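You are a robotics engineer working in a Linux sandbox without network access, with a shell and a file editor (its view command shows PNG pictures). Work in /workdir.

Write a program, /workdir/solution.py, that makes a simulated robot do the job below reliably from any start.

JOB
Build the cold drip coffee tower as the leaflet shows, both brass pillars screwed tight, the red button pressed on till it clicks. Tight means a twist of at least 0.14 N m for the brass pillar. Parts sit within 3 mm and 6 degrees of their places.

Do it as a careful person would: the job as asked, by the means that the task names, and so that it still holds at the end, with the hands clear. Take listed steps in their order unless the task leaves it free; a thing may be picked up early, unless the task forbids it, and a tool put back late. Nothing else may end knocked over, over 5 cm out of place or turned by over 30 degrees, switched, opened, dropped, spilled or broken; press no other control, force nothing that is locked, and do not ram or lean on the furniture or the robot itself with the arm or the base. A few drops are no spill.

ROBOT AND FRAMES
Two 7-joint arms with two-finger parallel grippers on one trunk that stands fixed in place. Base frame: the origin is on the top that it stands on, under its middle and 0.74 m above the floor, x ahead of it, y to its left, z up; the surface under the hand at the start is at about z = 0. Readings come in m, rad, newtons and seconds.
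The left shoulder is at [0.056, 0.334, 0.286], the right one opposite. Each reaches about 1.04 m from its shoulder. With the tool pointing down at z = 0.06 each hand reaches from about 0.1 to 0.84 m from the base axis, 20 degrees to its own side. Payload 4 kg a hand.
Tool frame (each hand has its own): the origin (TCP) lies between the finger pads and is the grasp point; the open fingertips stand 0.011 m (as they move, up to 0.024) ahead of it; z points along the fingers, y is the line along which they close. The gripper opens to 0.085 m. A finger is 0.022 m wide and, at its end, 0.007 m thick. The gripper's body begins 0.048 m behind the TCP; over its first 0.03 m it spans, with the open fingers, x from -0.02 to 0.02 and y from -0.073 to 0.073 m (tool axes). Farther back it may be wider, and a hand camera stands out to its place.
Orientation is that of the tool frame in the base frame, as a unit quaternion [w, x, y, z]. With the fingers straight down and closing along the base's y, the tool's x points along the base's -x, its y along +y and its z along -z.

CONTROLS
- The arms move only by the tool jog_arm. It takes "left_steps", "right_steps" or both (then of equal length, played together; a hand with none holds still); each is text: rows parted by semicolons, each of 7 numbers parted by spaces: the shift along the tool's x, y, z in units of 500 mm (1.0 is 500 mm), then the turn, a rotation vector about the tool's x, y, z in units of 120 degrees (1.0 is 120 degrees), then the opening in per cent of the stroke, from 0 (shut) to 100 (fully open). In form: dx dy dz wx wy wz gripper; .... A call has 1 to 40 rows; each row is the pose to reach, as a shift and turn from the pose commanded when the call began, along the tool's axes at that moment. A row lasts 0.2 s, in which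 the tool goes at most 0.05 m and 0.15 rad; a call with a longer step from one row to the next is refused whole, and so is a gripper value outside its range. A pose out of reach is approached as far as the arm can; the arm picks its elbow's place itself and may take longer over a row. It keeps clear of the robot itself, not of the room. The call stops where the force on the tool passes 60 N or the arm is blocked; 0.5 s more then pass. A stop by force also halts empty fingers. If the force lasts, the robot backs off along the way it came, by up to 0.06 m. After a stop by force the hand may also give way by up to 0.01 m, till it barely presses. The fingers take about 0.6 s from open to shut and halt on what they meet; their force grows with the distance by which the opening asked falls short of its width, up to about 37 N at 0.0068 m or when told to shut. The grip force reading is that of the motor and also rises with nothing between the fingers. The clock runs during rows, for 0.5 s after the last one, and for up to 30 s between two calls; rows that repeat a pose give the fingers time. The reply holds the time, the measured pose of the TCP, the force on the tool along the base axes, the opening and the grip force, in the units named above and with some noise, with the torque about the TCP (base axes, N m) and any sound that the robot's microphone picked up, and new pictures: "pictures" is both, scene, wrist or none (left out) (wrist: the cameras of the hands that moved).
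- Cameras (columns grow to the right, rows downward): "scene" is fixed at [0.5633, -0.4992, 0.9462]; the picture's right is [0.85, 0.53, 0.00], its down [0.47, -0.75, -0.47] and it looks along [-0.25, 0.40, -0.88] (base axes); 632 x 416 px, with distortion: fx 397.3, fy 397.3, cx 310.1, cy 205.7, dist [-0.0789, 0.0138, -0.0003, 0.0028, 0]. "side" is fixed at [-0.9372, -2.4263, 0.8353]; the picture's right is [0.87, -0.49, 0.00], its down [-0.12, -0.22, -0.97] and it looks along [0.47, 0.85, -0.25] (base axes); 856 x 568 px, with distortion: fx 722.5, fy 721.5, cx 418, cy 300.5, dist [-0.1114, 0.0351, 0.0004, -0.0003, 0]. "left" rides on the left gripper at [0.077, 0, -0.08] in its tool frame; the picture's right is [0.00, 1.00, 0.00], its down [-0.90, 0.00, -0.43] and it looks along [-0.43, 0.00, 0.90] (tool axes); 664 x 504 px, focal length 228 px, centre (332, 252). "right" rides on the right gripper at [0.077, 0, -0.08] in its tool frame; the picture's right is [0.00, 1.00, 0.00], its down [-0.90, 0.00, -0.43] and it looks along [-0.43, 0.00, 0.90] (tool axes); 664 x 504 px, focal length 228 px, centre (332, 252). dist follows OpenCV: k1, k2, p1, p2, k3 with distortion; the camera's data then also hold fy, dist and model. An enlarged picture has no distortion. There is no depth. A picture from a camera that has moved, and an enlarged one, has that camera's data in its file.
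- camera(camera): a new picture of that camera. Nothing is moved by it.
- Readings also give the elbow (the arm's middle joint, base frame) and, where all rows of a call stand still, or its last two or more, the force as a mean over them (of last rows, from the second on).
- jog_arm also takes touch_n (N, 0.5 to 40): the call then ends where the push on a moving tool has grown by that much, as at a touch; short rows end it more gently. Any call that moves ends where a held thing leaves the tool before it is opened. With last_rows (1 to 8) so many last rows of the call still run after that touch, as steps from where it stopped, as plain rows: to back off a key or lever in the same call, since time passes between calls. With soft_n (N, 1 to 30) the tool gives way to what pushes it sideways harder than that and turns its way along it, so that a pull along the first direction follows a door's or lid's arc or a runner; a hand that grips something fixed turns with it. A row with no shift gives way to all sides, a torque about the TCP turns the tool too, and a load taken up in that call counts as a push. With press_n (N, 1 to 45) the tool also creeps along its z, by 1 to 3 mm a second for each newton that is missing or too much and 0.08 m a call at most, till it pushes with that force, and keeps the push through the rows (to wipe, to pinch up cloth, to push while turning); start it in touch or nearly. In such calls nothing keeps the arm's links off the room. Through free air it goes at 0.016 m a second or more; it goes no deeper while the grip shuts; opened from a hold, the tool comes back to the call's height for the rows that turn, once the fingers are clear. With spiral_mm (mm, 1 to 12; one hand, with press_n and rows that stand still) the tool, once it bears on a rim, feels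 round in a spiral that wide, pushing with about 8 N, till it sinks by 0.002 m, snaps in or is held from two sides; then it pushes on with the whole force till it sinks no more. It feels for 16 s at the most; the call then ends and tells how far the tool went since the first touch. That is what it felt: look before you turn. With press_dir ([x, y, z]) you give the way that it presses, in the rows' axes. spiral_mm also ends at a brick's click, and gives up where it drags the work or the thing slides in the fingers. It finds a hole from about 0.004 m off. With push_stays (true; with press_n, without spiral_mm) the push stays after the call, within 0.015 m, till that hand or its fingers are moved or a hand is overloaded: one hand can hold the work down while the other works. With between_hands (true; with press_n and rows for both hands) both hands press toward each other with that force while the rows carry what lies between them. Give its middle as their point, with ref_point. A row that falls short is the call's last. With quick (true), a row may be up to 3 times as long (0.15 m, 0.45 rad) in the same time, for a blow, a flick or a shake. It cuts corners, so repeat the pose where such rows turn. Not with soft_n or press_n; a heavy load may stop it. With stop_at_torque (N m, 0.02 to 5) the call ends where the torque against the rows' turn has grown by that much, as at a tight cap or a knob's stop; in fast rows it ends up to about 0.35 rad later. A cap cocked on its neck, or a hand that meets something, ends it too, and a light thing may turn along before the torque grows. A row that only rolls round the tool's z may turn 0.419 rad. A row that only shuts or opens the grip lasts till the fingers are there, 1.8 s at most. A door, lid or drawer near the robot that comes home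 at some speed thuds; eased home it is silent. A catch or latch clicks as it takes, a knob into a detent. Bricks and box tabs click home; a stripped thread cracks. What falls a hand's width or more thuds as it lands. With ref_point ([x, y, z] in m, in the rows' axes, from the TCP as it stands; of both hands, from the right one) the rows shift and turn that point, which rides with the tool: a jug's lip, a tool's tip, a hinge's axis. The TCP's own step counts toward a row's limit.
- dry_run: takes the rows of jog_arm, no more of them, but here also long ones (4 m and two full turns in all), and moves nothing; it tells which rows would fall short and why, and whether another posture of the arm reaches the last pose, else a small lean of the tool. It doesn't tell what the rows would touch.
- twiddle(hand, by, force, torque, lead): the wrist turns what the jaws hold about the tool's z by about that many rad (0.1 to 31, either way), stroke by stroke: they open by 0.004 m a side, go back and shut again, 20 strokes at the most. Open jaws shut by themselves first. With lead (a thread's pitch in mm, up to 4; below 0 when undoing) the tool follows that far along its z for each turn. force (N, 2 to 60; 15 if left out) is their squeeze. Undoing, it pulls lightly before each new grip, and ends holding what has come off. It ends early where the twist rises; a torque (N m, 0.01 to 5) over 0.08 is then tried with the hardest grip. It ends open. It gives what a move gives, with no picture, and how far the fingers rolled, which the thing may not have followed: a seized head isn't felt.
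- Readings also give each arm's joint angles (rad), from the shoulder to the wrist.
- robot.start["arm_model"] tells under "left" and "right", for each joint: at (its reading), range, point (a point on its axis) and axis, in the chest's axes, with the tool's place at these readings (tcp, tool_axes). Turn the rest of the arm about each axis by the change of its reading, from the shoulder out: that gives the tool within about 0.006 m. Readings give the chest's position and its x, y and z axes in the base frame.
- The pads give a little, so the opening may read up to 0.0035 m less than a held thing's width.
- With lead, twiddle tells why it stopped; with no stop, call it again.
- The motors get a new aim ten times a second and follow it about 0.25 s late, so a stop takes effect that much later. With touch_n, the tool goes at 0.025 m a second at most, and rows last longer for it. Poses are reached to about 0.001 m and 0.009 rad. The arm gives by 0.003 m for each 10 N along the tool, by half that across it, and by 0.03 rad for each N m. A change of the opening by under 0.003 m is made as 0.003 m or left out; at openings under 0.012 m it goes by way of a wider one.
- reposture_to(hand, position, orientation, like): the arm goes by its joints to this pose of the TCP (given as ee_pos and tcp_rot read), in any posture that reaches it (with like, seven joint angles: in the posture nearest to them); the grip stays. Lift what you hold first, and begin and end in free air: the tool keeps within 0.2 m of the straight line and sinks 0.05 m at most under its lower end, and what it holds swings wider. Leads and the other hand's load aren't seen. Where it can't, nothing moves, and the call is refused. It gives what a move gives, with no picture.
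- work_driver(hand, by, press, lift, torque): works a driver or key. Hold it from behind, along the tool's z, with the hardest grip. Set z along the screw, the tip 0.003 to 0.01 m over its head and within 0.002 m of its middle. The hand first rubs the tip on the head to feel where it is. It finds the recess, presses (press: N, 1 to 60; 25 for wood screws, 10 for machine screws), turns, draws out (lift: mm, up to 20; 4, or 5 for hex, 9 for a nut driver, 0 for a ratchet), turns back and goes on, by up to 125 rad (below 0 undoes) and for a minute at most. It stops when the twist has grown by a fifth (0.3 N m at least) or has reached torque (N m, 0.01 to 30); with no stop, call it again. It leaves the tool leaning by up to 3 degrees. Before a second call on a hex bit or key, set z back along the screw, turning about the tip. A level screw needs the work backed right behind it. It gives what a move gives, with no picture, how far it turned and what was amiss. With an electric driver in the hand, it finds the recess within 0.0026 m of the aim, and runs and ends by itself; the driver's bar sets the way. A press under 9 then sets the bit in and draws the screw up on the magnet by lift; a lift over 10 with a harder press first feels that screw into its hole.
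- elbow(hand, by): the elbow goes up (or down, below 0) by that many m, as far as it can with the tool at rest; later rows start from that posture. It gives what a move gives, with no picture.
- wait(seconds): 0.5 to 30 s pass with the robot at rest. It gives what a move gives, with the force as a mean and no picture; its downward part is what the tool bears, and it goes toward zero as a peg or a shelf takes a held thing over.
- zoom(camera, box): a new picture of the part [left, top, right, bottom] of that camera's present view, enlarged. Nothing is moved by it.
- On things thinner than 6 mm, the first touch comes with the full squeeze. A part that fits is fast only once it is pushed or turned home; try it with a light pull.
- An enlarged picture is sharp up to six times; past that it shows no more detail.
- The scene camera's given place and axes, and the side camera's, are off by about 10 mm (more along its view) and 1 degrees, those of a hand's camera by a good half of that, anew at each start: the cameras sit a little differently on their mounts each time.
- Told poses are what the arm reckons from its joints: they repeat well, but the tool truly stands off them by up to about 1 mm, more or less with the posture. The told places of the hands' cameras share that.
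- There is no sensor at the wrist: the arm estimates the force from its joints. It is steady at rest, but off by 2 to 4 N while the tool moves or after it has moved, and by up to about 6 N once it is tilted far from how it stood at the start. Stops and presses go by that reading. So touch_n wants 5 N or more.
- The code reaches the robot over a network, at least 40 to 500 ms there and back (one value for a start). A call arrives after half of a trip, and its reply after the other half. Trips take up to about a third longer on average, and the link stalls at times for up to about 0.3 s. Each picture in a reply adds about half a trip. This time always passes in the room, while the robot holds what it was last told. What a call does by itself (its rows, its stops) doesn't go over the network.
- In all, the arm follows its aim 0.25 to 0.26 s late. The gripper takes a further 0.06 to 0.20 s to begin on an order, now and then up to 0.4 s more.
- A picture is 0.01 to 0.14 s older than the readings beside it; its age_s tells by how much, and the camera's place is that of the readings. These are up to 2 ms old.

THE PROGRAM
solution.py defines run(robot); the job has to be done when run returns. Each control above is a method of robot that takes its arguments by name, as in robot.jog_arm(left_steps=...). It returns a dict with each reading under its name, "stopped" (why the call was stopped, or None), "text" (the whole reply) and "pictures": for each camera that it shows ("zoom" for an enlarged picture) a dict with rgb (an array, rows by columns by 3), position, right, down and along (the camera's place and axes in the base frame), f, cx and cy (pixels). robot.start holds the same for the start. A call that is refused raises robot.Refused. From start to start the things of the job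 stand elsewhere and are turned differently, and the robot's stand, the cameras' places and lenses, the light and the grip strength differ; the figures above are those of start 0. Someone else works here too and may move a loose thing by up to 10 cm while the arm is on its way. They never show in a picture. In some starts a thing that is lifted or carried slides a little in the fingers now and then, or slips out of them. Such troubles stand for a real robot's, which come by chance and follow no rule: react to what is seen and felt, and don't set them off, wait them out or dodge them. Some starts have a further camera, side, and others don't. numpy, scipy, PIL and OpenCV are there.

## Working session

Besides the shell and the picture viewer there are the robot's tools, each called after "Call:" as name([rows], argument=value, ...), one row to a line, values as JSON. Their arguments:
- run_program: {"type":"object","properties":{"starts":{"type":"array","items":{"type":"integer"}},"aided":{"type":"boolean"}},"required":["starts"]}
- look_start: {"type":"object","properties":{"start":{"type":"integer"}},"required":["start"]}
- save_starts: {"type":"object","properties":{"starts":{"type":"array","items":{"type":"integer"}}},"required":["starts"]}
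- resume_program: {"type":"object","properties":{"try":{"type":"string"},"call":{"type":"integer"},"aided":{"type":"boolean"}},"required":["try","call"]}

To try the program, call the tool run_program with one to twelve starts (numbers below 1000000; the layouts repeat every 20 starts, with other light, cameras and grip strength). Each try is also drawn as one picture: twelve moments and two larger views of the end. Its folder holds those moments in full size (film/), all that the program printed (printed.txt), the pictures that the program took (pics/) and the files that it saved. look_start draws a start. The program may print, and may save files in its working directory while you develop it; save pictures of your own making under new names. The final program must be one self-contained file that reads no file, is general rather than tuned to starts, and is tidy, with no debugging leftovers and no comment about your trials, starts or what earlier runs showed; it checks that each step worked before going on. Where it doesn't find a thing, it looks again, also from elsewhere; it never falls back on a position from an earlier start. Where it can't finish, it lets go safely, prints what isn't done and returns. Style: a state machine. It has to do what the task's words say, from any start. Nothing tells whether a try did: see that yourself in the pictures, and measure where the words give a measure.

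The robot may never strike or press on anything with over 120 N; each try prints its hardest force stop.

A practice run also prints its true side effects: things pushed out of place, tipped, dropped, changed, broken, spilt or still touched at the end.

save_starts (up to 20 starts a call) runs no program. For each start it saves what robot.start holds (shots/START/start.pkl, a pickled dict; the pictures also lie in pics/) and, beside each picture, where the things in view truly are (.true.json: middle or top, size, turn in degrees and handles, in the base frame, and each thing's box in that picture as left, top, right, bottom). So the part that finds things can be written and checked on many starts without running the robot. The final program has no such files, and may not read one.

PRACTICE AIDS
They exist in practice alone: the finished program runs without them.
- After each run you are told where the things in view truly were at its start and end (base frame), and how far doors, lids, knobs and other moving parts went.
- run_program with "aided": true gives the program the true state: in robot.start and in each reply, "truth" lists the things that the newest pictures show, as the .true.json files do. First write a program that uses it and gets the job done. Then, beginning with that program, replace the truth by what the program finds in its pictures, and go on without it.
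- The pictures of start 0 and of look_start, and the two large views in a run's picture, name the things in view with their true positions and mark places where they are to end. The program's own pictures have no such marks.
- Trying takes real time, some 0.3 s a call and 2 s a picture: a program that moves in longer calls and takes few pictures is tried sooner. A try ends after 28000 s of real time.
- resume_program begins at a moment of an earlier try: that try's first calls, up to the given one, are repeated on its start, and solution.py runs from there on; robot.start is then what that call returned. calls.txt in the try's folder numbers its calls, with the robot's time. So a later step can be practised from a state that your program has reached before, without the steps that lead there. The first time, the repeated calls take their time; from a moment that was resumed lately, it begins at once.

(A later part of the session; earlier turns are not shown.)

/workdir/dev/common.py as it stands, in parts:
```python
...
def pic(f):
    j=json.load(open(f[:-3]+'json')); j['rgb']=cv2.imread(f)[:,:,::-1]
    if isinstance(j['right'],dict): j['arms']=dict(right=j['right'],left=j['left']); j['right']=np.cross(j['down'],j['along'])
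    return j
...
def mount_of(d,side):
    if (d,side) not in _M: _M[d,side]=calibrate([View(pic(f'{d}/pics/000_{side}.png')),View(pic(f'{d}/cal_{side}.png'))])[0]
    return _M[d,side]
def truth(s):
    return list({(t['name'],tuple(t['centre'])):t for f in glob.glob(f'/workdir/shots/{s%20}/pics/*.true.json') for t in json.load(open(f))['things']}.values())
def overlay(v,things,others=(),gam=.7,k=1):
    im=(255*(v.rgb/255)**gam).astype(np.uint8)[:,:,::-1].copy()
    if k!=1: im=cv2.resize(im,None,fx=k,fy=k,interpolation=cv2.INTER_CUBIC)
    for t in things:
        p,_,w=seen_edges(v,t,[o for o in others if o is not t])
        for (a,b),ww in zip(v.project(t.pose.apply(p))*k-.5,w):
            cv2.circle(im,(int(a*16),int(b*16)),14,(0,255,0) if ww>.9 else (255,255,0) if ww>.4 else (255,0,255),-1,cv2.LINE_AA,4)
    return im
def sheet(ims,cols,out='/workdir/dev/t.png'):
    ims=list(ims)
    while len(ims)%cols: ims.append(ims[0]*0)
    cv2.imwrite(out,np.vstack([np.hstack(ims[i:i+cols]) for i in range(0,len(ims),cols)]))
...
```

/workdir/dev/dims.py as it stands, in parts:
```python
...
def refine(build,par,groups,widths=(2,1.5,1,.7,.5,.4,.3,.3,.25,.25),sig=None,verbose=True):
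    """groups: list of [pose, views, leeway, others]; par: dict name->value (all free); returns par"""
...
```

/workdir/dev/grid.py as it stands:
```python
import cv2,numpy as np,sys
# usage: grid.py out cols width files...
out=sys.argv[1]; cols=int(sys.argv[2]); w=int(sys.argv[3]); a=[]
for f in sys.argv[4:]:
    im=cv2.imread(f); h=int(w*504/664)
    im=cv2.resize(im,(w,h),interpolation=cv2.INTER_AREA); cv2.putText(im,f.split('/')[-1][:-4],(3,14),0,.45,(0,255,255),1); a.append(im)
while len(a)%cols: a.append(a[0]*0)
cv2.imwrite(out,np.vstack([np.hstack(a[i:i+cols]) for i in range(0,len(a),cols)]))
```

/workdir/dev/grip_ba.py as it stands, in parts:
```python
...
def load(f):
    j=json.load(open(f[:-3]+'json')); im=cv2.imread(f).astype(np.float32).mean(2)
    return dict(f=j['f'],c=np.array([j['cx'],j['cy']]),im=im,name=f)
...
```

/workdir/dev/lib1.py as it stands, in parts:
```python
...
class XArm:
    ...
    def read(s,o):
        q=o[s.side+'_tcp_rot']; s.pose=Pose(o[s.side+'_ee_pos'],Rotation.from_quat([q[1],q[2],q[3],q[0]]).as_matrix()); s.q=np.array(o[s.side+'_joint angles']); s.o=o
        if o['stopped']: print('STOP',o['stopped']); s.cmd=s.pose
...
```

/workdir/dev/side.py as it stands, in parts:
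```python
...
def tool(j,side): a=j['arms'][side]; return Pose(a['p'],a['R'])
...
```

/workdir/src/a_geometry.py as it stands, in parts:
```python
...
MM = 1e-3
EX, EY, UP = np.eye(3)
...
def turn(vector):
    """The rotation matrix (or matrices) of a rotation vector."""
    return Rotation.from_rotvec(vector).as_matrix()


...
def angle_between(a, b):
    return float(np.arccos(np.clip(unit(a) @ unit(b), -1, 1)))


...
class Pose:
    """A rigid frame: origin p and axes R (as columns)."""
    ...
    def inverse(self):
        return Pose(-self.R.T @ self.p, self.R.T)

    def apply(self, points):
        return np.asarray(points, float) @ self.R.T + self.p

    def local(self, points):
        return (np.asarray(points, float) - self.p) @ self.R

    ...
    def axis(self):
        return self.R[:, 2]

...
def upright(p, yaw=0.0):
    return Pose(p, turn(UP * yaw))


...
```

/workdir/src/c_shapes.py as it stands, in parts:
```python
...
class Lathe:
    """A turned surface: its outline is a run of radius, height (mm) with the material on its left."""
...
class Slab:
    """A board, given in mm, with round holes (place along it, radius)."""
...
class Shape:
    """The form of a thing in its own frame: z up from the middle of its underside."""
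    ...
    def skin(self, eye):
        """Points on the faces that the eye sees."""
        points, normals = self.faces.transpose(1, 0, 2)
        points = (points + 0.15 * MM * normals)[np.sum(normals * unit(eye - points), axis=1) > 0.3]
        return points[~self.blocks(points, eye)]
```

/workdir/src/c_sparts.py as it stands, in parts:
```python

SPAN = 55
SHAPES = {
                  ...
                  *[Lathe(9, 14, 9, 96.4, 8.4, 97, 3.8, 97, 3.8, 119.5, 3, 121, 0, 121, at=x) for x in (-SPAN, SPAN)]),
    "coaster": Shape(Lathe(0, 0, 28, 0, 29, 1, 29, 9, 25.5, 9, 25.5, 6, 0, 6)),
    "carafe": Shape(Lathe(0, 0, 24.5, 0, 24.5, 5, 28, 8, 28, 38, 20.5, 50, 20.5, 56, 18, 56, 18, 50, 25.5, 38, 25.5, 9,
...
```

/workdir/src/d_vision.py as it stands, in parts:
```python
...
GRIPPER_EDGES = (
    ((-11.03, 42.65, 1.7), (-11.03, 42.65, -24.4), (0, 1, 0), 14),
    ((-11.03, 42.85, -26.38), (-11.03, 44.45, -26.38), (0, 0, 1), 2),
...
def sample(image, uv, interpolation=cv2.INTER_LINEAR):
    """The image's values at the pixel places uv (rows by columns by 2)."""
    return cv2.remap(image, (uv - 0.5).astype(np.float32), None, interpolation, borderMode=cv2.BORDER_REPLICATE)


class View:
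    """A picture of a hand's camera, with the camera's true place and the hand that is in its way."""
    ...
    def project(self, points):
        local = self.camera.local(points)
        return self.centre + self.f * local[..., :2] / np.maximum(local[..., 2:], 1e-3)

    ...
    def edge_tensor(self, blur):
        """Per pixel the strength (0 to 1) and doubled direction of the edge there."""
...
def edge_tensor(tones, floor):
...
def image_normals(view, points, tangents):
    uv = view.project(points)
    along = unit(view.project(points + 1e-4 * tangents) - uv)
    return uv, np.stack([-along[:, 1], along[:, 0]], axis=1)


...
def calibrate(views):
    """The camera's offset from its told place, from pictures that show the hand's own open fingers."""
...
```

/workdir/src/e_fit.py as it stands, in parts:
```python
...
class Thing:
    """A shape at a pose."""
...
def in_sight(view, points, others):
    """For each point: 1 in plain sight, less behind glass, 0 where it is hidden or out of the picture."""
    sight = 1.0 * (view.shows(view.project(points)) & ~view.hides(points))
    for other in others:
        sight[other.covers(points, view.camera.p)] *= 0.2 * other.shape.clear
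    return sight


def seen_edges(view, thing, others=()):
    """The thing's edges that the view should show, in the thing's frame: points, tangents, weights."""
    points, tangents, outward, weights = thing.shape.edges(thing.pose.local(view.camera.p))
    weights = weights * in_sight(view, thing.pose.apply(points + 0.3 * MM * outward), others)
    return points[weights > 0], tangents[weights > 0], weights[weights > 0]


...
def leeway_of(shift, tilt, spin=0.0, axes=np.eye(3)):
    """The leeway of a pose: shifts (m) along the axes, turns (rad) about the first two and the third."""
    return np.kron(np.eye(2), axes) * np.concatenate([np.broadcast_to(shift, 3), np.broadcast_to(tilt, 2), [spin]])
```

View /workdir/dev/t.png

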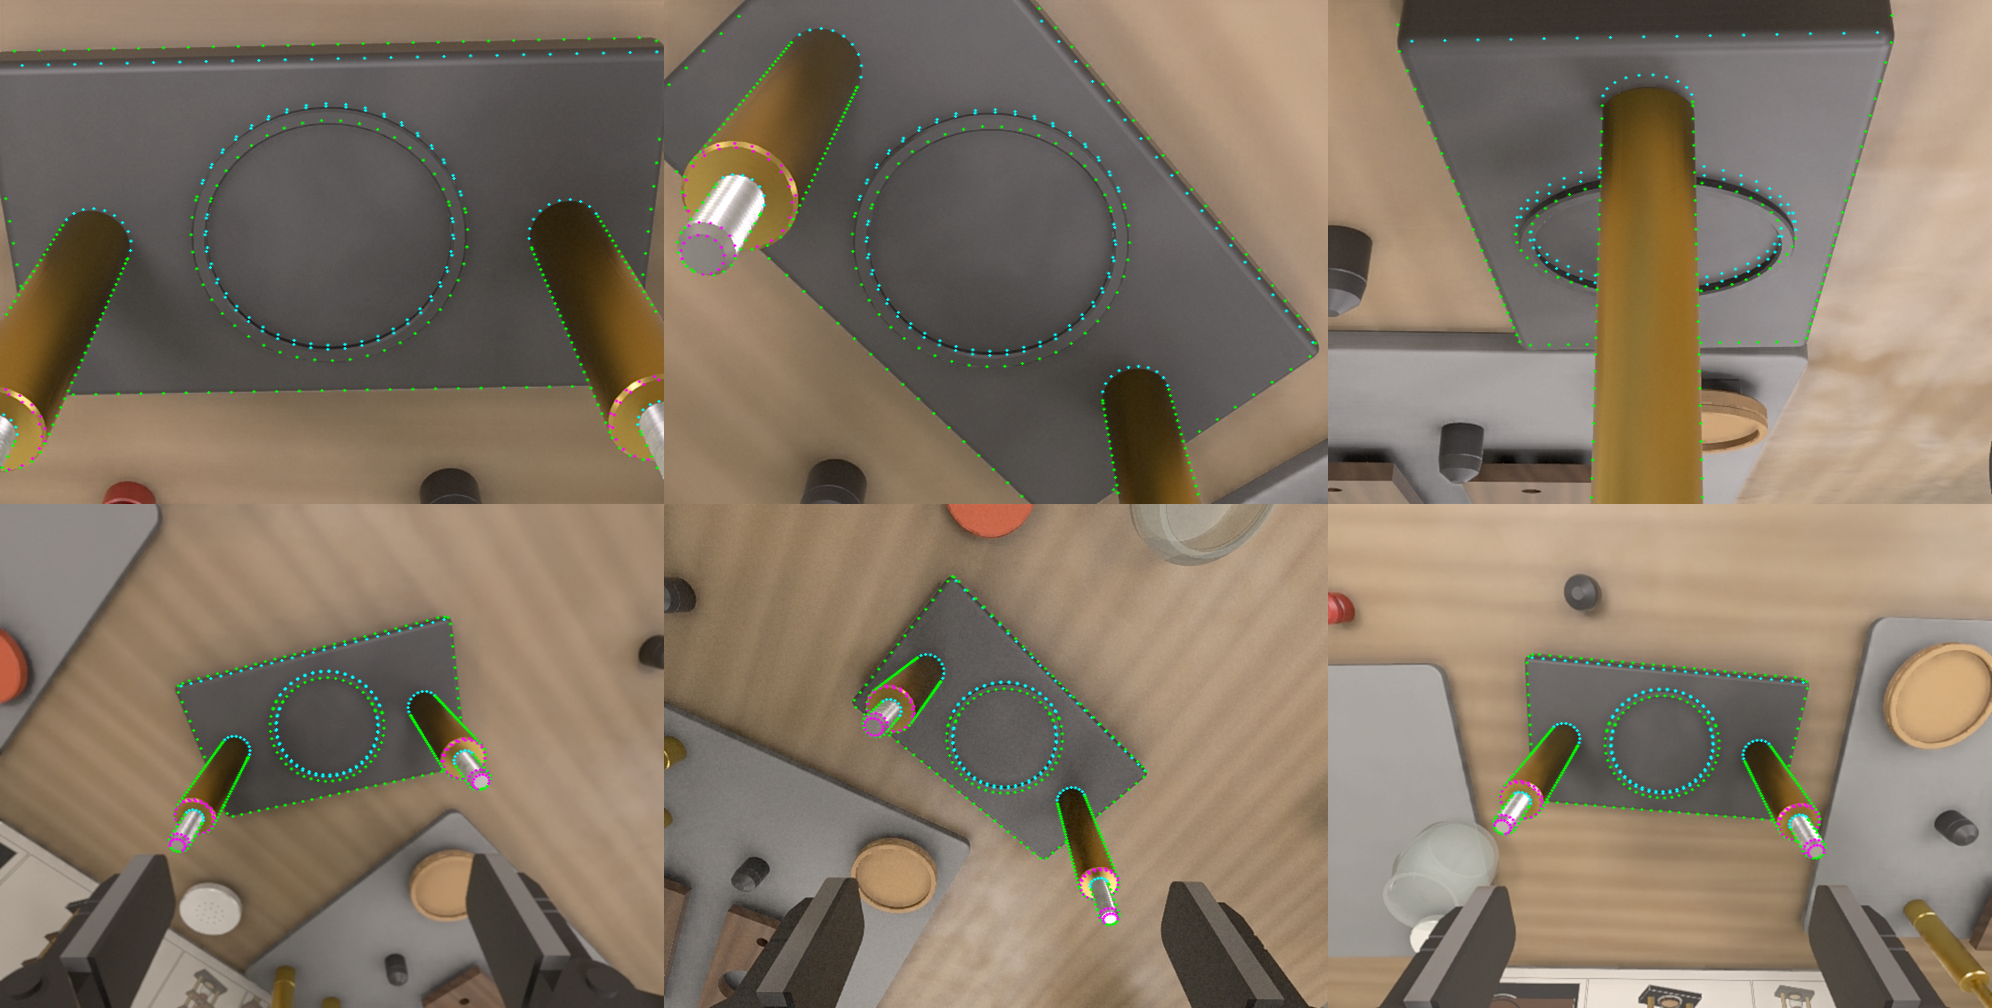

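```bash
cd /workdir; cat > dev/t_he.py <<'EOF'
exec(open('dev/dims.py').read())
from scipy.optimize import least_squares
def build(L,W,H,ro,ri,rh,S,r,h,c,rs,top,tc,tr):
    return Shape(Slab(L,W,H),Lathe(ro+1,H,ro,H,ro,H+rh,ri,H+rh,ri,H,ri-1,H),*[Lathe(r+1,H,r,H,r,h-c,r-c,h,rs,h,rs,top-tc,tr,top,0,top,at=x) for x in(-S,S)])
G=[];K=[]
for d,c,yaw in(('runs/009_start0',[.2985,.060,0],-89),('runs/009_start2',[.189,.051,0],1.5)):
    m=mount_of(d,'right')
    V={f[-6:-4]:View(pic(f),m) for f in sorted(glob.glob(d+'/right[0-5]?.png'))}
    for i in '01234': G.append([upright(c,np.radians(yaw)),[V[i+k] for k in 'ars'],leeway_of([.003,.003,.003],.01,.01)]); K.append((d,'right',i,c))
for d,c,yaw in(('runs/010_start23',[.29,.065,0],-31),('runs/010_start25',[.29,.088,0],-15),('runs/010_start27',[.317,.058,0],-96)):
  for s in('right','left'):
    m=mount_of(d,s)
    for i in '01234678': G.append([upright(c,np.radians(yaw)),[View(pic(f'{d}/{s}{i}a.png'),m)],leeway_of([.003,.003,.003],.01,.01)]); K.append((d,s,i,c))
par=dict(L=158.2,W=88.7,H=16.6,ro=34,ri=30.5,rh=2.4,S=58.2,r=8.95,h=99,c=.5,rs=3.9,top=121,tc=1.7,tr=3)
SHAPES['_']=build(**par)
for g in G: g[0]=fit(Thing('_',g[0]),g[1],leeway_of([.003,.003,.001],.003,.01))
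p=refine(build,par,G,widths=(.8,.6,.5,.4,.3,.3,.25),sig=dict(top=.5,S=.001,c=.01,tc=.2,rh=.3))
pickle.dump([(k,g[0].p,g[0].R,g[1][0].tool.p,g[1][0].tool.R,g[1][0].camera.p) for g,k in zip(G,K)],open('dev/he.pkl','wb'))
sheet([overlay(G[i][1][1],[Thing('_',G[i][0])]) for i in(0,4,9)],3)
EOF
python3 dev/t_he.py
cat > dev/t_he2.py <<'EOF'
exec(open('dev/common.py').read())
from scipy.optimize import least_squares
D=pickle.load(open('dev/he.pkl','rb')); keys=sorted({k[:2] for k,*_ in D})
def model(x):
    g=Pose(x[:3]*MM,turn(np.radians(x[3:6]))); sc=1+x[6]/100; out=[]
    for k,p,R,tp,tR,cp in D:
        T=Pose(tp,tR); P=T*g*T.inverse()*Pose(cp+(p+R@[0,0,.06]-cp)*sc,R); out.append(np.r_[P.p/MM,np.degrees([*P.axis[:2],P.yaw])])
    return np.array(out)
def res(x):
    o=model(x); r=[]
    for key in keys:
        i=[n for n,d in enumerate(D) if d[0][:2]==key]; r.append((o[i]-o[i].mean(0))/[.4,.4,.5,.15,.15,.1]); r.append([[(o[i,2].mean()-60*(1+x[6]/100))/.6,o[i,3].mean()/.15,o[i,4].mean()/.15,0,0,0]])
    return np.concatenate(r).ravel()
s=least_squares(res,np.zeros(7),loss='soft_l1'); print(s.x,np.sqrt(np.diag(np.linalg.inv(s.jac.T@s.jac))))
o=model(s.x)
for key in keys:
    i=[n for n,d in enumerate(D) if d[0][:2]==key]; print(key,o[i].mean(0),'sd',o[i].std(0))
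    if key[0][-1]=='5':
        for n in i: print('   ',D[n][0][2],o[n]-o[i].mean(0))
EOF
python3 dev/t_he2.py
```

```text
L=157.28(0.03)  W=88.23(0.02)  H=16.26(0.07)  ro=34.05(0.01)  ri=30.50(1.00)  rh=2.17(0.03)  S=58.20(0.00)  r=8.82(0.00)  h=98.24(0.07)  c=0.50(0.01)  rs=4.01(0.00)  top=119.21(0.07)  tc=1.76(0.03)  tr=3.00(0.01)
[ 0.516 -0.057  1.129  0.007 -0.052  0.19  -0.126] [0.253 0.103 0.773 0.027 0.03  0.121 0.28 ]
('runs/009_start0', 'right') [298.049  59.491  60.426   0.087  -0.013 -89.294] sd [0.238 0.3   0.291 0.059 0.094 0.051]
('runs/009_start2', 'right') [189.282  51.002  61.278  -0.064  -0.084   1.213] sd [0.328 0.136 0.432 0.078 0.35  0.085]
('runs/010_start23', 'left') [288.879  66.095  60.903  -0.026   0.039 -31.415] sd [0.282 0.312 0.904 0.187 0.177 0.048]
('runs/010_start23', 'right') [289.224  64.785  60.335   0.165  -0.081 -31.558] sd [0.706 0.353 0.985 0.113 0.146 0.221]
('runs/010_start25', 'left') [291.309  87.669  61.005  -0.133   0.067 -15.077] sd [0.283 0.256 0.85  0.173 0.097 0.039]
    0 [-0.256 -0.024  0.077  0.136  0.003  0.07 ]
    1 [ 0.1    0.233 -0.554 -0.027 -0.066  0.012]
    2 [ 0.125 -0.129 -0.484  0.037  0.048  0.008]
    3 [-0.052  0.222 -0.401 -0.008 -0.128  0.012]
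    4 [-0.078 -0.095 -0.326  0.022 -0.046  0.007]
    6 [-0.026 -0.067 -0.176  0.01   0.06   0.007]
    7 [-0.417  0.367  2.196 -0.405  0.204 -0.057]
    8 [ 0.604 -0.507 -0.333  0.235 -0.075 -0.058]
('runs/010_start25', 'right') [290.35   88.565  60.895  -0.126   0.069 -15.143] sd [0.289 0.186 0.618 0.247 0.079 0.143]
    0 [ 0.14  -0.165 -0.191  0.082 -0.002 -0.02 ]
    1 [ 0.026 -0.15  -0.215  0.058  0.007 -0.146]
    2 [ 0.293  0.19  -0.742 -0.04  -0.092 -0.051]
    3 [-0.141 -0.051 -0.299  0.004 -0.077 -0.1  ]
    4 [ 0.091 -0.031 -0.074  0.011 -0.07  -0.142]
    6 [ 0.349  0.139 -0.229 -0.013 -0.012  0.05 ]
    7 [-0.63  -0.252  1.483 -0.536  0.123  0.099]
    8 [-0.128  0.322  0.267  0.434  0.122  0.31 ]
('runs/010_start27', 'left') [315.932  58.033  60.659   0.124   0.014 -95.915] sd [0.493 0.411 0.796 0.175 0.059 0.205]
('runs/010_start27', 'right') [316.392  56.583  60.73    0.125   0.001 -95.787] sd [0.561 0.117 0.704 0.175 0.081 0.191]
```

```bash
cd /workdir; python3 - <<'EOF'
import re
s=open('src/d_vision.py').read()
s=s.replace('(-11.03,','(-10.63,').replace('(11.03,','(11.43,').replace('(9.89,','(10.29,').replace('(10.25,','(10.65,')
open('src/d_vision.py','w').write(s)
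s=open('src/c_sparts.py').read()
s=s.replace('SPAN = 55','SPAN = 58')
a=s.index('    "base"'); b=s.index('    "coaster"')
s=s[:a]+'''    "base": Shape(Slab(156.8, 88, 18), Lathe(35, 18, 34, 18, 34, 20.3, 30.4, 20.3, 30.4, 18, 29, 18),
                  *[Lathe(10, 18, 8.9, 18, 8.9, 99.5, 8.3, 100, 4, 100, 4, 119.2, 3, 121, 0, 121, at=x)
                    for x in (-SPAN, SPAN)]),
'''+s[b:]
open('src/c_sparts.py','w').write(s)
EOF
```

```text
(no output)
```

Call:
save_starts(starts=[20,21,22,23,24,25,26,27,28,29,30,31,32,33,34,35,36,37,38,39])

```text
shots/20: start.pkl, pics/000_scene.true.json, pics/000_right.true.json, pics/000_left.true.json, pics/000_side.true.json
shots/21: start.pkl, pics/000_scene.true.json, pics/000_right.true.json, pics/000_left.true.json, pics/000_side.true.json
shots/22: start.pkl, pics/000_scene.true.json, pics/000_right.true.json, pics/000_left.true.json, pics/000_side.true.json
shots/23: start.pkl, pics/000_scene.true.json, pics/000_right.true.json, pics/000_left.true.json, pics/000_side.true.json
shots/24: start.pkl, pics/000_scene.true.json, pics/000_right.true.json, pics/000_left.true.json, pics/000_side.true.json
shots/25: start.pkl, pics/000_scene.true.json, pics/000_right.true.json, pics/000_left.true.json, pics/000_side.true.json
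shots/26: start.pkl, pics/000_scene.true.json, pics/000_right.true.json, pics/000_left.true.json, pics/000_side.true.json
shots/27: start.pkl, pics/000_scene.true.json, pics/000_right.true.json, pics/000_left.true.json, pics/000_side.true.json
shots/28: start.pkl, pics/000_scene.true.json, pics/000_right.true.json, pics/000_left.true.json, pics/000_side.true.json
shots/29: start.pkl, pics/000_scene.true.json, pics/000_right.true.json, pics/000_left.true.json, pics/000_side.true.json
shots/30: start.pkl, pics/000_scene.true.json, pics/000_right.true.json, pics/000_left.true.json, pics/000_side.true.json
shots/31: start.pkl, pics/000_scene.true.json, pics/000_right.true.json, pics/000_left.true.json, pics/000_side.true.json
shots/32: start.pkl, pics/000_scene.true.json, pics/000_right.true.json, pics/000_left.true.json, pics/000_side.true.json
shots/33: start.pkl, pics/000_scene.true.json, pics/000_right.true.json, pics/000_left.true.json, pics/000_side.true.json
shots/34: start.pkl, pics/000_scene.true.json, pics/000_right.true.json, pics/000_left.true.json, pics/000_side.true.json
shots/35: start.pkl, pics/000_scene.true.json, pics/000_right.true.json, pics/000_left.true.json, pics/000_side.true.json
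shots/36: start.pkl, pics/000_scene.true.json, pics/000_right.true.json, pics/000_left.true.json, pics/000_side.true.json
shots/37: start.pkl, pics/000_scene.true.json, pics/000_right.true.json, pics/000_left.true.json, pics/000_side.true.json
shots/38: start.pkl, pics/000_scene.true.json, pics/000_right.true.json, pics/000_left.true.json, pics/000_side.true.json
shots/39: start.pkl, pics/000_scene.true.json, pics/000_right.true.json, pics/000_left.true.json, pics/000_side.true.json
```

```bash
cd /workdir; python3 dev/grid.py dev/t.png 6 332 $(for s in 20 21 22 23 24 25 26 27 28 29 30 31 32 33 34 35 36 37 38 39 0 1 2 3 4 5 6 7 8 9; do echo shots/$s/pics/000_right.png; done); python3 - <<'EOF'
import pickle,numpy as np
np.set_printoptions(precision=3,suppress=True)
for s in list(range(20,30))+[0,1]:
    o=pickle.load(open(f'/workdir/shots/{s}/start.pkl','rb'))
    print(s,np.array(o['left_ee_pos']),np.array(o['right_ee_pos']),o['right_tcp_rot'],np.array(o['chest position']),o['pictures']['right']['f'],o['pictures']['right']['rgb'].shape)
EOF
```

```text
20 [0.413 0.201 0.274] [ 0.496 -0.221  0.273] [0.001, 0.0, 1.0, 0.0] [ 0.    -0.     0.286] 227.5 (504, 664, 3)
21 [0.426 0.172 0.347] [ 0.477 -0.26   0.283] [0.001, -0.001, 1.0, 0.0] [-0.     0.     0.286] 227.5 (504, 664, 3)
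22 [0.375 0.266 0.343] [ 0.361 -0.106  0.357] [-0.001, 0.0, 1.0, 0.0] [-0.     0.     0.286] 227.5 (504, 664, 3)
23 [0.476 0.261 0.313] [ 0.437 -0.144  0.298] [0.0, 0.0, 1.0, 0.002] [ 0.    -0.     0.286] 227.5 (504, 664, 3)
24 [0.503 0.303 0.285] [ 0.446 -0.112  0.296] [0.0, 0.0, 1.0, 0.0] [-0.    -0.     0.286] 227.5 (504, 664, 3)
25 [0.438 0.141 0.351] [ 0.429 -0.165  0.344] [0.0, 0.0, 1.0, 0.0] [0.    0.    0.286] 227.5 (504, 664, 3)
26 [0.455 0.297 0.326] [ 0.45  -0.093  0.311] [0.0, -0.001, 1.0, 0.0] [0.    0.    0.286] 227.5 (504, 664, 3)
27 [0.47  0.274 0.283] [ 0.434 -0.152  0.338] [0.0, 0.0, 1.0, 0.0] [ 0.    -0.     0.286] 227.5 (504, 664, 3)
28 [0.503 0.207 0.277] [ 0.487 -0.241  0.33 ] [0.001, 0.0, 1.0, 0.001] [ 0.    -0.     0.286] 227.5 (504, 664, 3)
29 [0.4   0.227 0.291] [ 0.495 -0.224  0.253] [0.0, -0.001, 1.0, 0.0] [0.    0.    0.286] 227.5 (504, 664, 3)
0 [0.398 0.23  0.322] [ 0.366 -0.088  0.345] [0.0, 0.0, 1.0, 0.0] [-0.    -0.     0.286] 227.5 (504, 664, 3)
1 [0.41  0.207 0.319] [ 0.433 -0.153  0.328] [0.0, 0.0, 1.0, 0.0] [-0.    -0.     0.286] 227.5 (504, 664, 3)
```

View /workdir/dev/t.png

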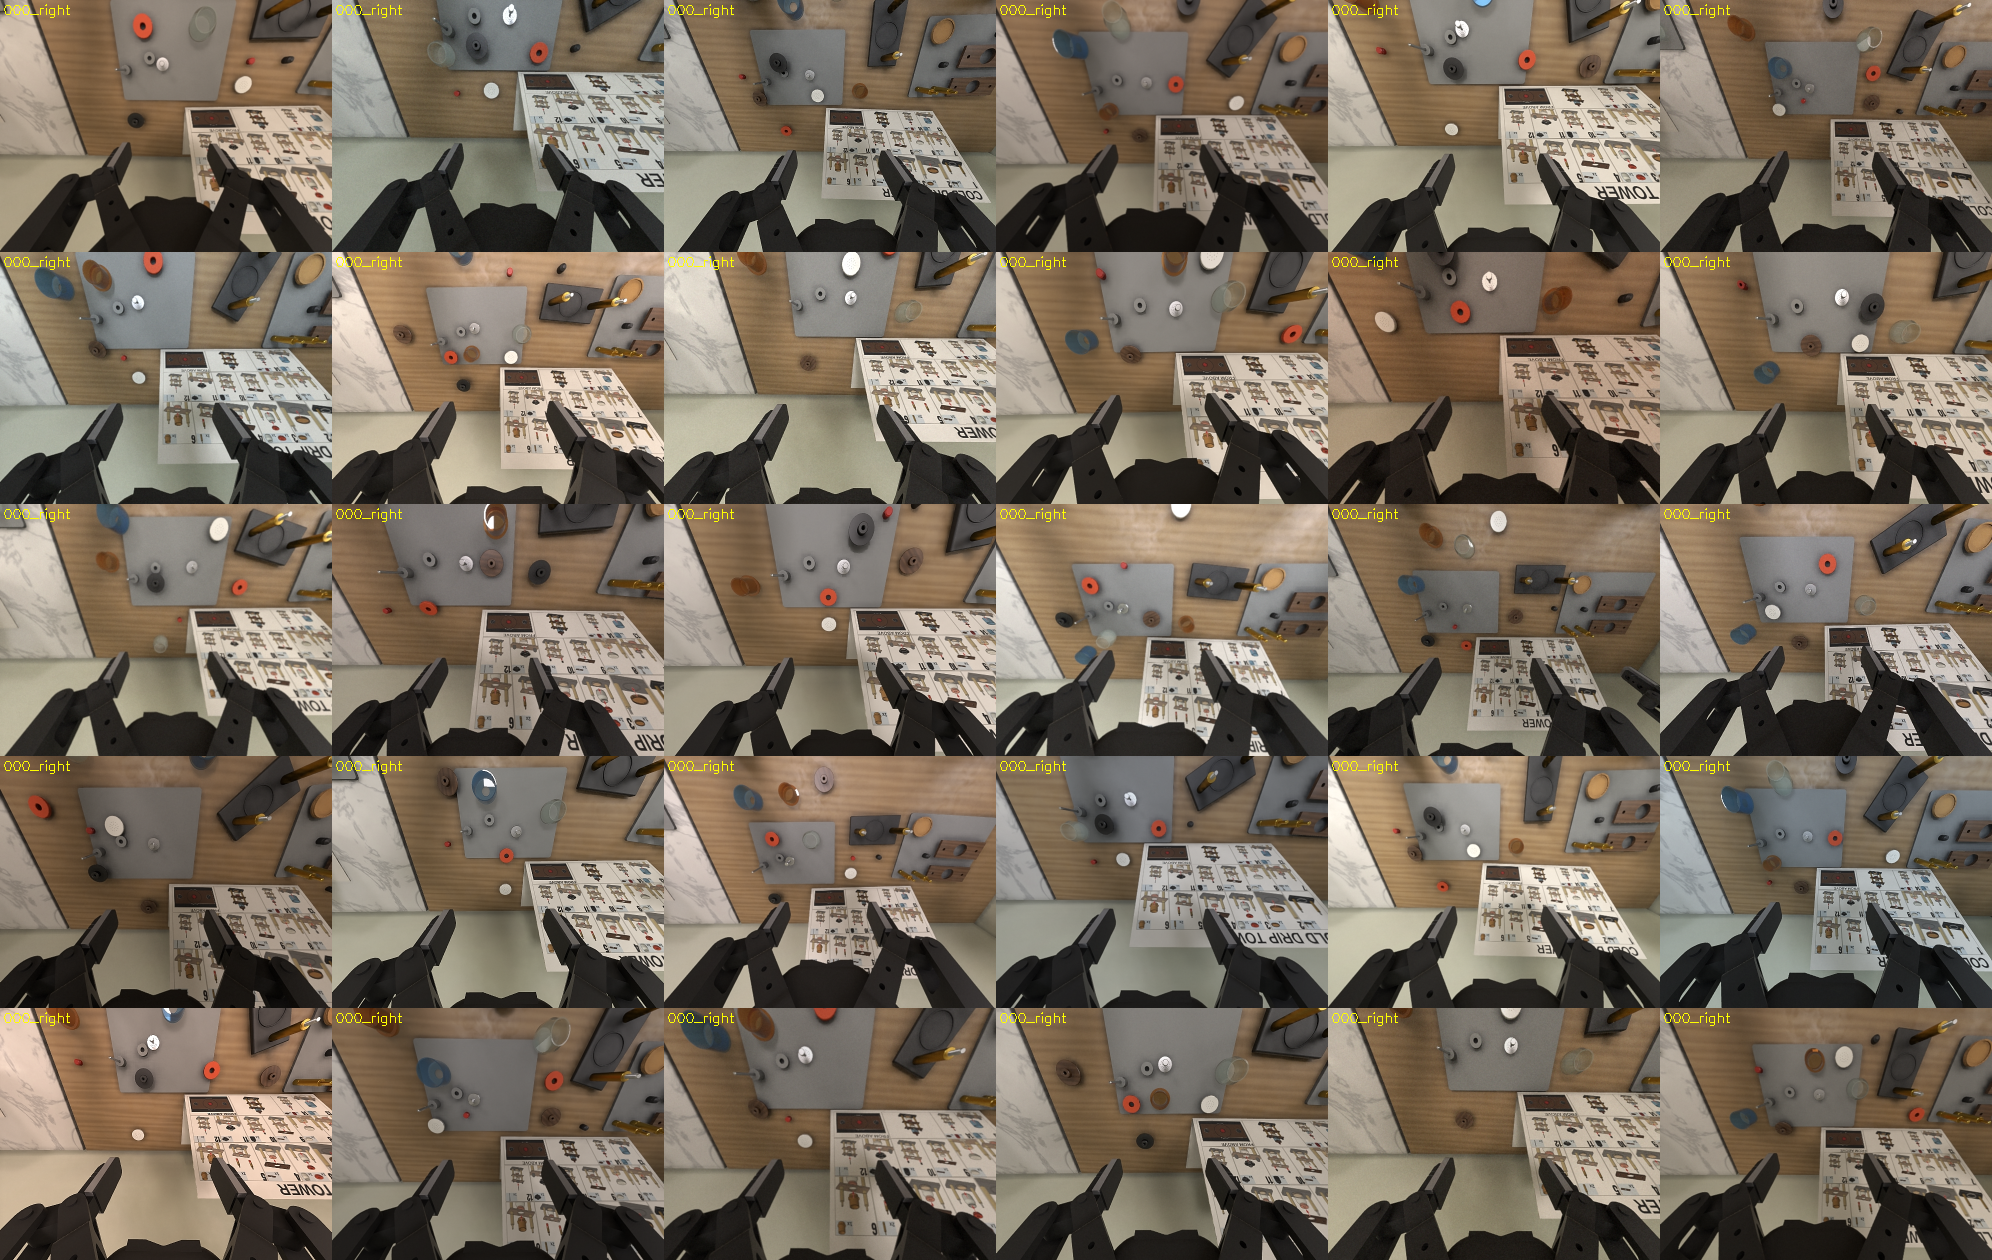

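```bash
cd /workdir; cat >> dev/common.py <<'EOF'
KIND={'drip tower base':'base','cork coaster':'coaster','glass carafe':'carafe','carafe collar':'collar','walnut deck':'deck','pillar finial':'finial','amber coffee chamber':'chamber','stem filter':'filter','drip spreader':'spreader','drip valve seat':'seat','valve rod':'rod','blue water tank':'tank','tank lid':'lid','brass pillar':'pillar'}
def true_things(s):
    out=[]
    for t in truth(s):
        k=KIND.get(t['name'],'button'); th=Thing(k,upright(np.array(t['centre'])-SHAPES[k].middle,np.radians(t['yaw']))); th.tilt=t['tilt']; out.append(th)
    return out
EOF
cat > dev/t_col.py <<'EOF'
exec(open('dev/common.py').read())
def wood(views):
    g=np.stack(np.meshgrid(np.arange(.05,.62,.01),np.arange(-.5,.5,.01),[0.]),-1).reshape(-1,3); C=[]
    for v in views:
        p=g[(in_sight(v,g,())>0)&(v.camera.local(g)[:,2]>.05)]; C.append(sample(v.rgb,v.project(p)[None])[0])
    C=np.concatenate(C); w=np.log(C[:,0]+1)-np.log(C[:,2]+1); t=(np.percentile(w,15)+np.percentile(w,90))/2
    return np.median(C[w>t],0),np.median(C[w<t],0)
for d in('runs/006_start0','runs/006_start1'):
    for s in('right','left'):
        print(d,s,[wood([View(pic(f))])[0].round() for f in sorted(glob.glob(f'{d}/pics/0*_{s}.png'))])
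M={}; S={}
for s in range(40):
    T=true_things(s)
    for side in('right','left'):
        p=pic(f'shots/{s}/pics/000_{side}.png'); m,q=calibrate([View(p)]); M[s,side]=(m.p,m.R,q); v=View(p,m); w,mat=wood([v])
        p['rgb']=p['rgb']*([140,105,75]/w); v=View(p,m); S.setdefault('mat',[]).append((lambda r,g,b:[(r+g+b)/3,.9*(r-g),.6*(g-b)])(*np.log(mat*[140,105,75]/w+25)))
        for t in T:
            if t.tilt: continue
            if v.camera.local(t.middle)[2]<.05: continue
            P=t.pose.apply(t.shape.skin(t.pose.local(v.camera.p))); ok=in_sight(v,P,[o for o in T if o is not t])>.9
            if ok.mean()<.9: continue
            t=t.at(fit(t,[v],leeway_of([.002,.002,.0005],0,.01))); P=t.pose.apply(t.shape.skin(t.pose.local(v.camera.p)))
            c=sample(v.tones,v.project(P)[None])[0]; S.setdefault(t.kind,[]).append(np.median(c,0))
pickle.dump(M,open('dev/mounts.pkl','wb')); print(np.sort([m[2] for m in M.values()])[:8])
for k,c in S.items(): c=np.array(c); print(f'{k:9s}',len(c),np.median(c,0),c.std(0),c.min(0),c.max(0))
print((lambda r,g,b:[(r+g+b)/3,.9*(r-g),.6*(g-b)])(*np.log(np.array([140,105,75])+25)))
EOF
python3 dev/t_col.py
```

```text
runs/006_start0 right [array([140., 109.,  81.], dtype=float32), array([144., 113.,  84.], dtype=float32), array([135., 106.,  79.], dtype=float32), array([140., 108.,  81.], dtype=float32), array([150., 116.,  86.], dtype=float32)]
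runs/006_start0 left [array([119.,  96.,  72.], dtype=float32), array([132., 107.,  82.], dtype=float32), array([127., 103.,  78.], dtype=float32), array([124., 100.,  76.], dtype=float32)]
runs/006_start1 right [array([105.,  87.,  66.], dtype=float32), array([127., 105.,  81.], dtype=float32), array([130., 108.,  84.], dtype=float32), array([130., 108.,  82.], dtype=float32), array([140., 117.,  91.], dtype=float32)]
runs/006_start1 left [array([112.,  88.,  65.], dtype=float32), array([105.,  84.,  63.], dtype=float32), array([118.,  95.,  71.], dtype=float32), array([108.,  86.,  64.], dtype=float32)]
[0.864 0.864 0.873 0.891 0.909 0.918 0.918 0.918]
mat       80 [5.073 0.067 0.024] [0.062 0.008 0.007] [4.896 0.057 0.009] [5.319 0.11  0.063]
base      36 [4.553 0.069 0.011] [0.083 0.005 0.004] [4.42  0.057 0.003] [4.703 0.078 0.02 ]
coaster   41 [5.041 0.269 0.217] [0.059 0.008 0.005] [4.919 0.254 0.206] [5.181 0.283 0.226]
carafe    36 [4.973 0.094 0.074] [0.062 0.033 0.023] [4.887 0.036 0.033] [5.132 0.133 0.105]
collar    54 [4.843 0.702 0.179] [0.088 0.016 0.009] [4.6   0.659 0.158] [4.959 0.735 0.198]
deck      84 [4.645 0.229 0.111] [0.102 0.012 0.016] [4.436 0.19  0.068] [4.885 0.242 0.131]
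finial    110 [4.409 0.066 0.018] [0.177 0.03  0.026] [3.998 0.031 0.003] [5.022 0.167 0.113]
chamber   28 [4.548 0.366 0.248] [0.067 0.047 0.031] [4.407 0.253 0.182] [4.659 0.414 0.292]
filter    61 [5.183 0.067 0.021] [0.239 0.014 0.019] [ 4.879 -0.018 -0.02 ] [5.749 0.088 0.057]
spreader  57 [5.514 0.079 0.036] [0.089 0.009 0.01 ] [5.2   0.052 0.006] [5.655 0.104 0.073]
seat      38 [4.254 0.064 0.03 ] [0.144 0.007 0.015] [4.096 0.053 0.003] [4.696 0.084 0.054]
rod       41 [4.712 0.08  0.039] [0.118 0.027 0.023] [4.57  0.054 0.022] [5.105 0.172 0.115]
tank      18 [ 4.617 -0.095 -0.04 ] [0.072 0.028 0.018] [ 4.562 -0.159 -0.081] [ 4.816 -0.045 -0.022]
lid       42 [4.566 0.225 0.113] [0.233 0.041 0.024] [4.311 0.09  0.031] [5.416 0.243 0.127]
pillar    60 [4.545 0.232 0.37 ] [0.15  0.02  0.054] [4.336 0.195 0.248] [5.024 0.275 0.467]
[np.float64(4.859550036781418), np.float64(0.2145699211004983), np.float64(0.15741855868049423)]
```

```bash
cd /workdir; cat > dev/t_leaf.py <<'EOF'
exec(open('dev/dims.py').read())
import itertools
def build(W,H): return Shape(Slab(H,W,1))
def lp(x,y,yaw,lean,H,z=0): 
    R=turn(UP*yaw)@turn(-EY*np.radians(90-lean)); return Pose(np.array([x,y,z])+R@[H/2000,0,0],R)
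def score(t,V,blur):
    s=0;n=0
    for v in V:
        p,tn,w=seen_edges(v,t)
        if len(p)<4: continue
        uv,nm=image_normals(v,t.pose.apply(p),tn@t.pose.R.T); T=sample(v.edge_tensor(blur),uv[None])[0]
        s+=(T[:,0]*(nm[:,0]**2-nm[:,1]**2)+T[:,1]*2*nm[:,0]*nm[:,1])@w; n+=w.sum()
    return s/(n+20)
ims=[]
for st in (0,1,2,3):
    d=f'runs/006_start{st}/pics'; V=[]
    for side,z in(('right','001'),('left','002')):
        m=calibrate([View(pic(f'{d}/000_{side}.png')),View(pic(f'{d}/{z}_zoom.png'))])[0]
        V+=[View(pic(f),m) for f in sorted(glob.glob(f'{d}/0*_{side}.png'))]
    SHAPES['_']=build(380,280)
    best=max(((score(Thing('_',lp(x,y,0,25,280)),V,5),x,y) for x in np.arange(.38,.58,.02) for y in np.arange(-.06,.14,.02)))
    P=lp(best[1],best[2],0,25,280); L=leeway_of(.02,.1,.05,P.R); P=fit(Thing('_',P),V,L,reach=.03)
    G=[[P,V,L]]; p=refine(build,dict(W=380.,H=280.),G,widths=(20,15,10,7,5,3,2,2),sig=dict(W=30,H=30)); P=G[0][0]
    print(st,best,'foot',P.apply([-p['H']/2000,0,0]),'top',P.apply([p['H']/2000,0,0]),'lean',np.degrees(angle_between(P.R[:,0],UP)),'side',P.R[:,1])
    ims+=[overlay(V[i],[Thing('_',P)]) for i in(0,2,7)]
sheet(ims[:6],3)
EOF
python3 dev/t_leaf.py
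```

```text
W=386.50(0.11)  H=277.91(0.14)
0 (np.float64(0.5484464744962693), np.float64(0.5200000000000001), np.float64(0.060000000000000026)) foot [0.519 0.061 0.003] top [0.656 0.065 0.244] lean 29.724288813833848 side [-0.023  1.    -0.002]
W=383.92(0.12)  H=276.45(0.18)
1 (np.float64(0.42932007215474544), np.float64(0.4), np.float64(0.020000000000000018)) foot [0.404 0.017 0.005] top [0.523 0.019 0.255] lean 25.31865474044484 side [ 0.004  1.    -0.01 ]
W=392.12(0.14)  H=275.66(0.20)
2 (np.float64(0.40609599763498566), np.float64(0.42000000000000004), np.float64(0.08000000000000002)) foot [0.424 0.092 0.004] top [0.546 0.081 0.251] lean 26.501330660739463 side [0.023 0.999 0.034]
W=381.62(0.13)  H=276.19(0.20)
3 (np.float64(0.4170258478297406), np.float64(0.5000000000000001), np.float64(0.04000000000000002)) foot [0.504 0.047 0.004] top [0.616 0.039 0.256] lean 24.026409467705086 side [-0.009  0.999  0.035]
```

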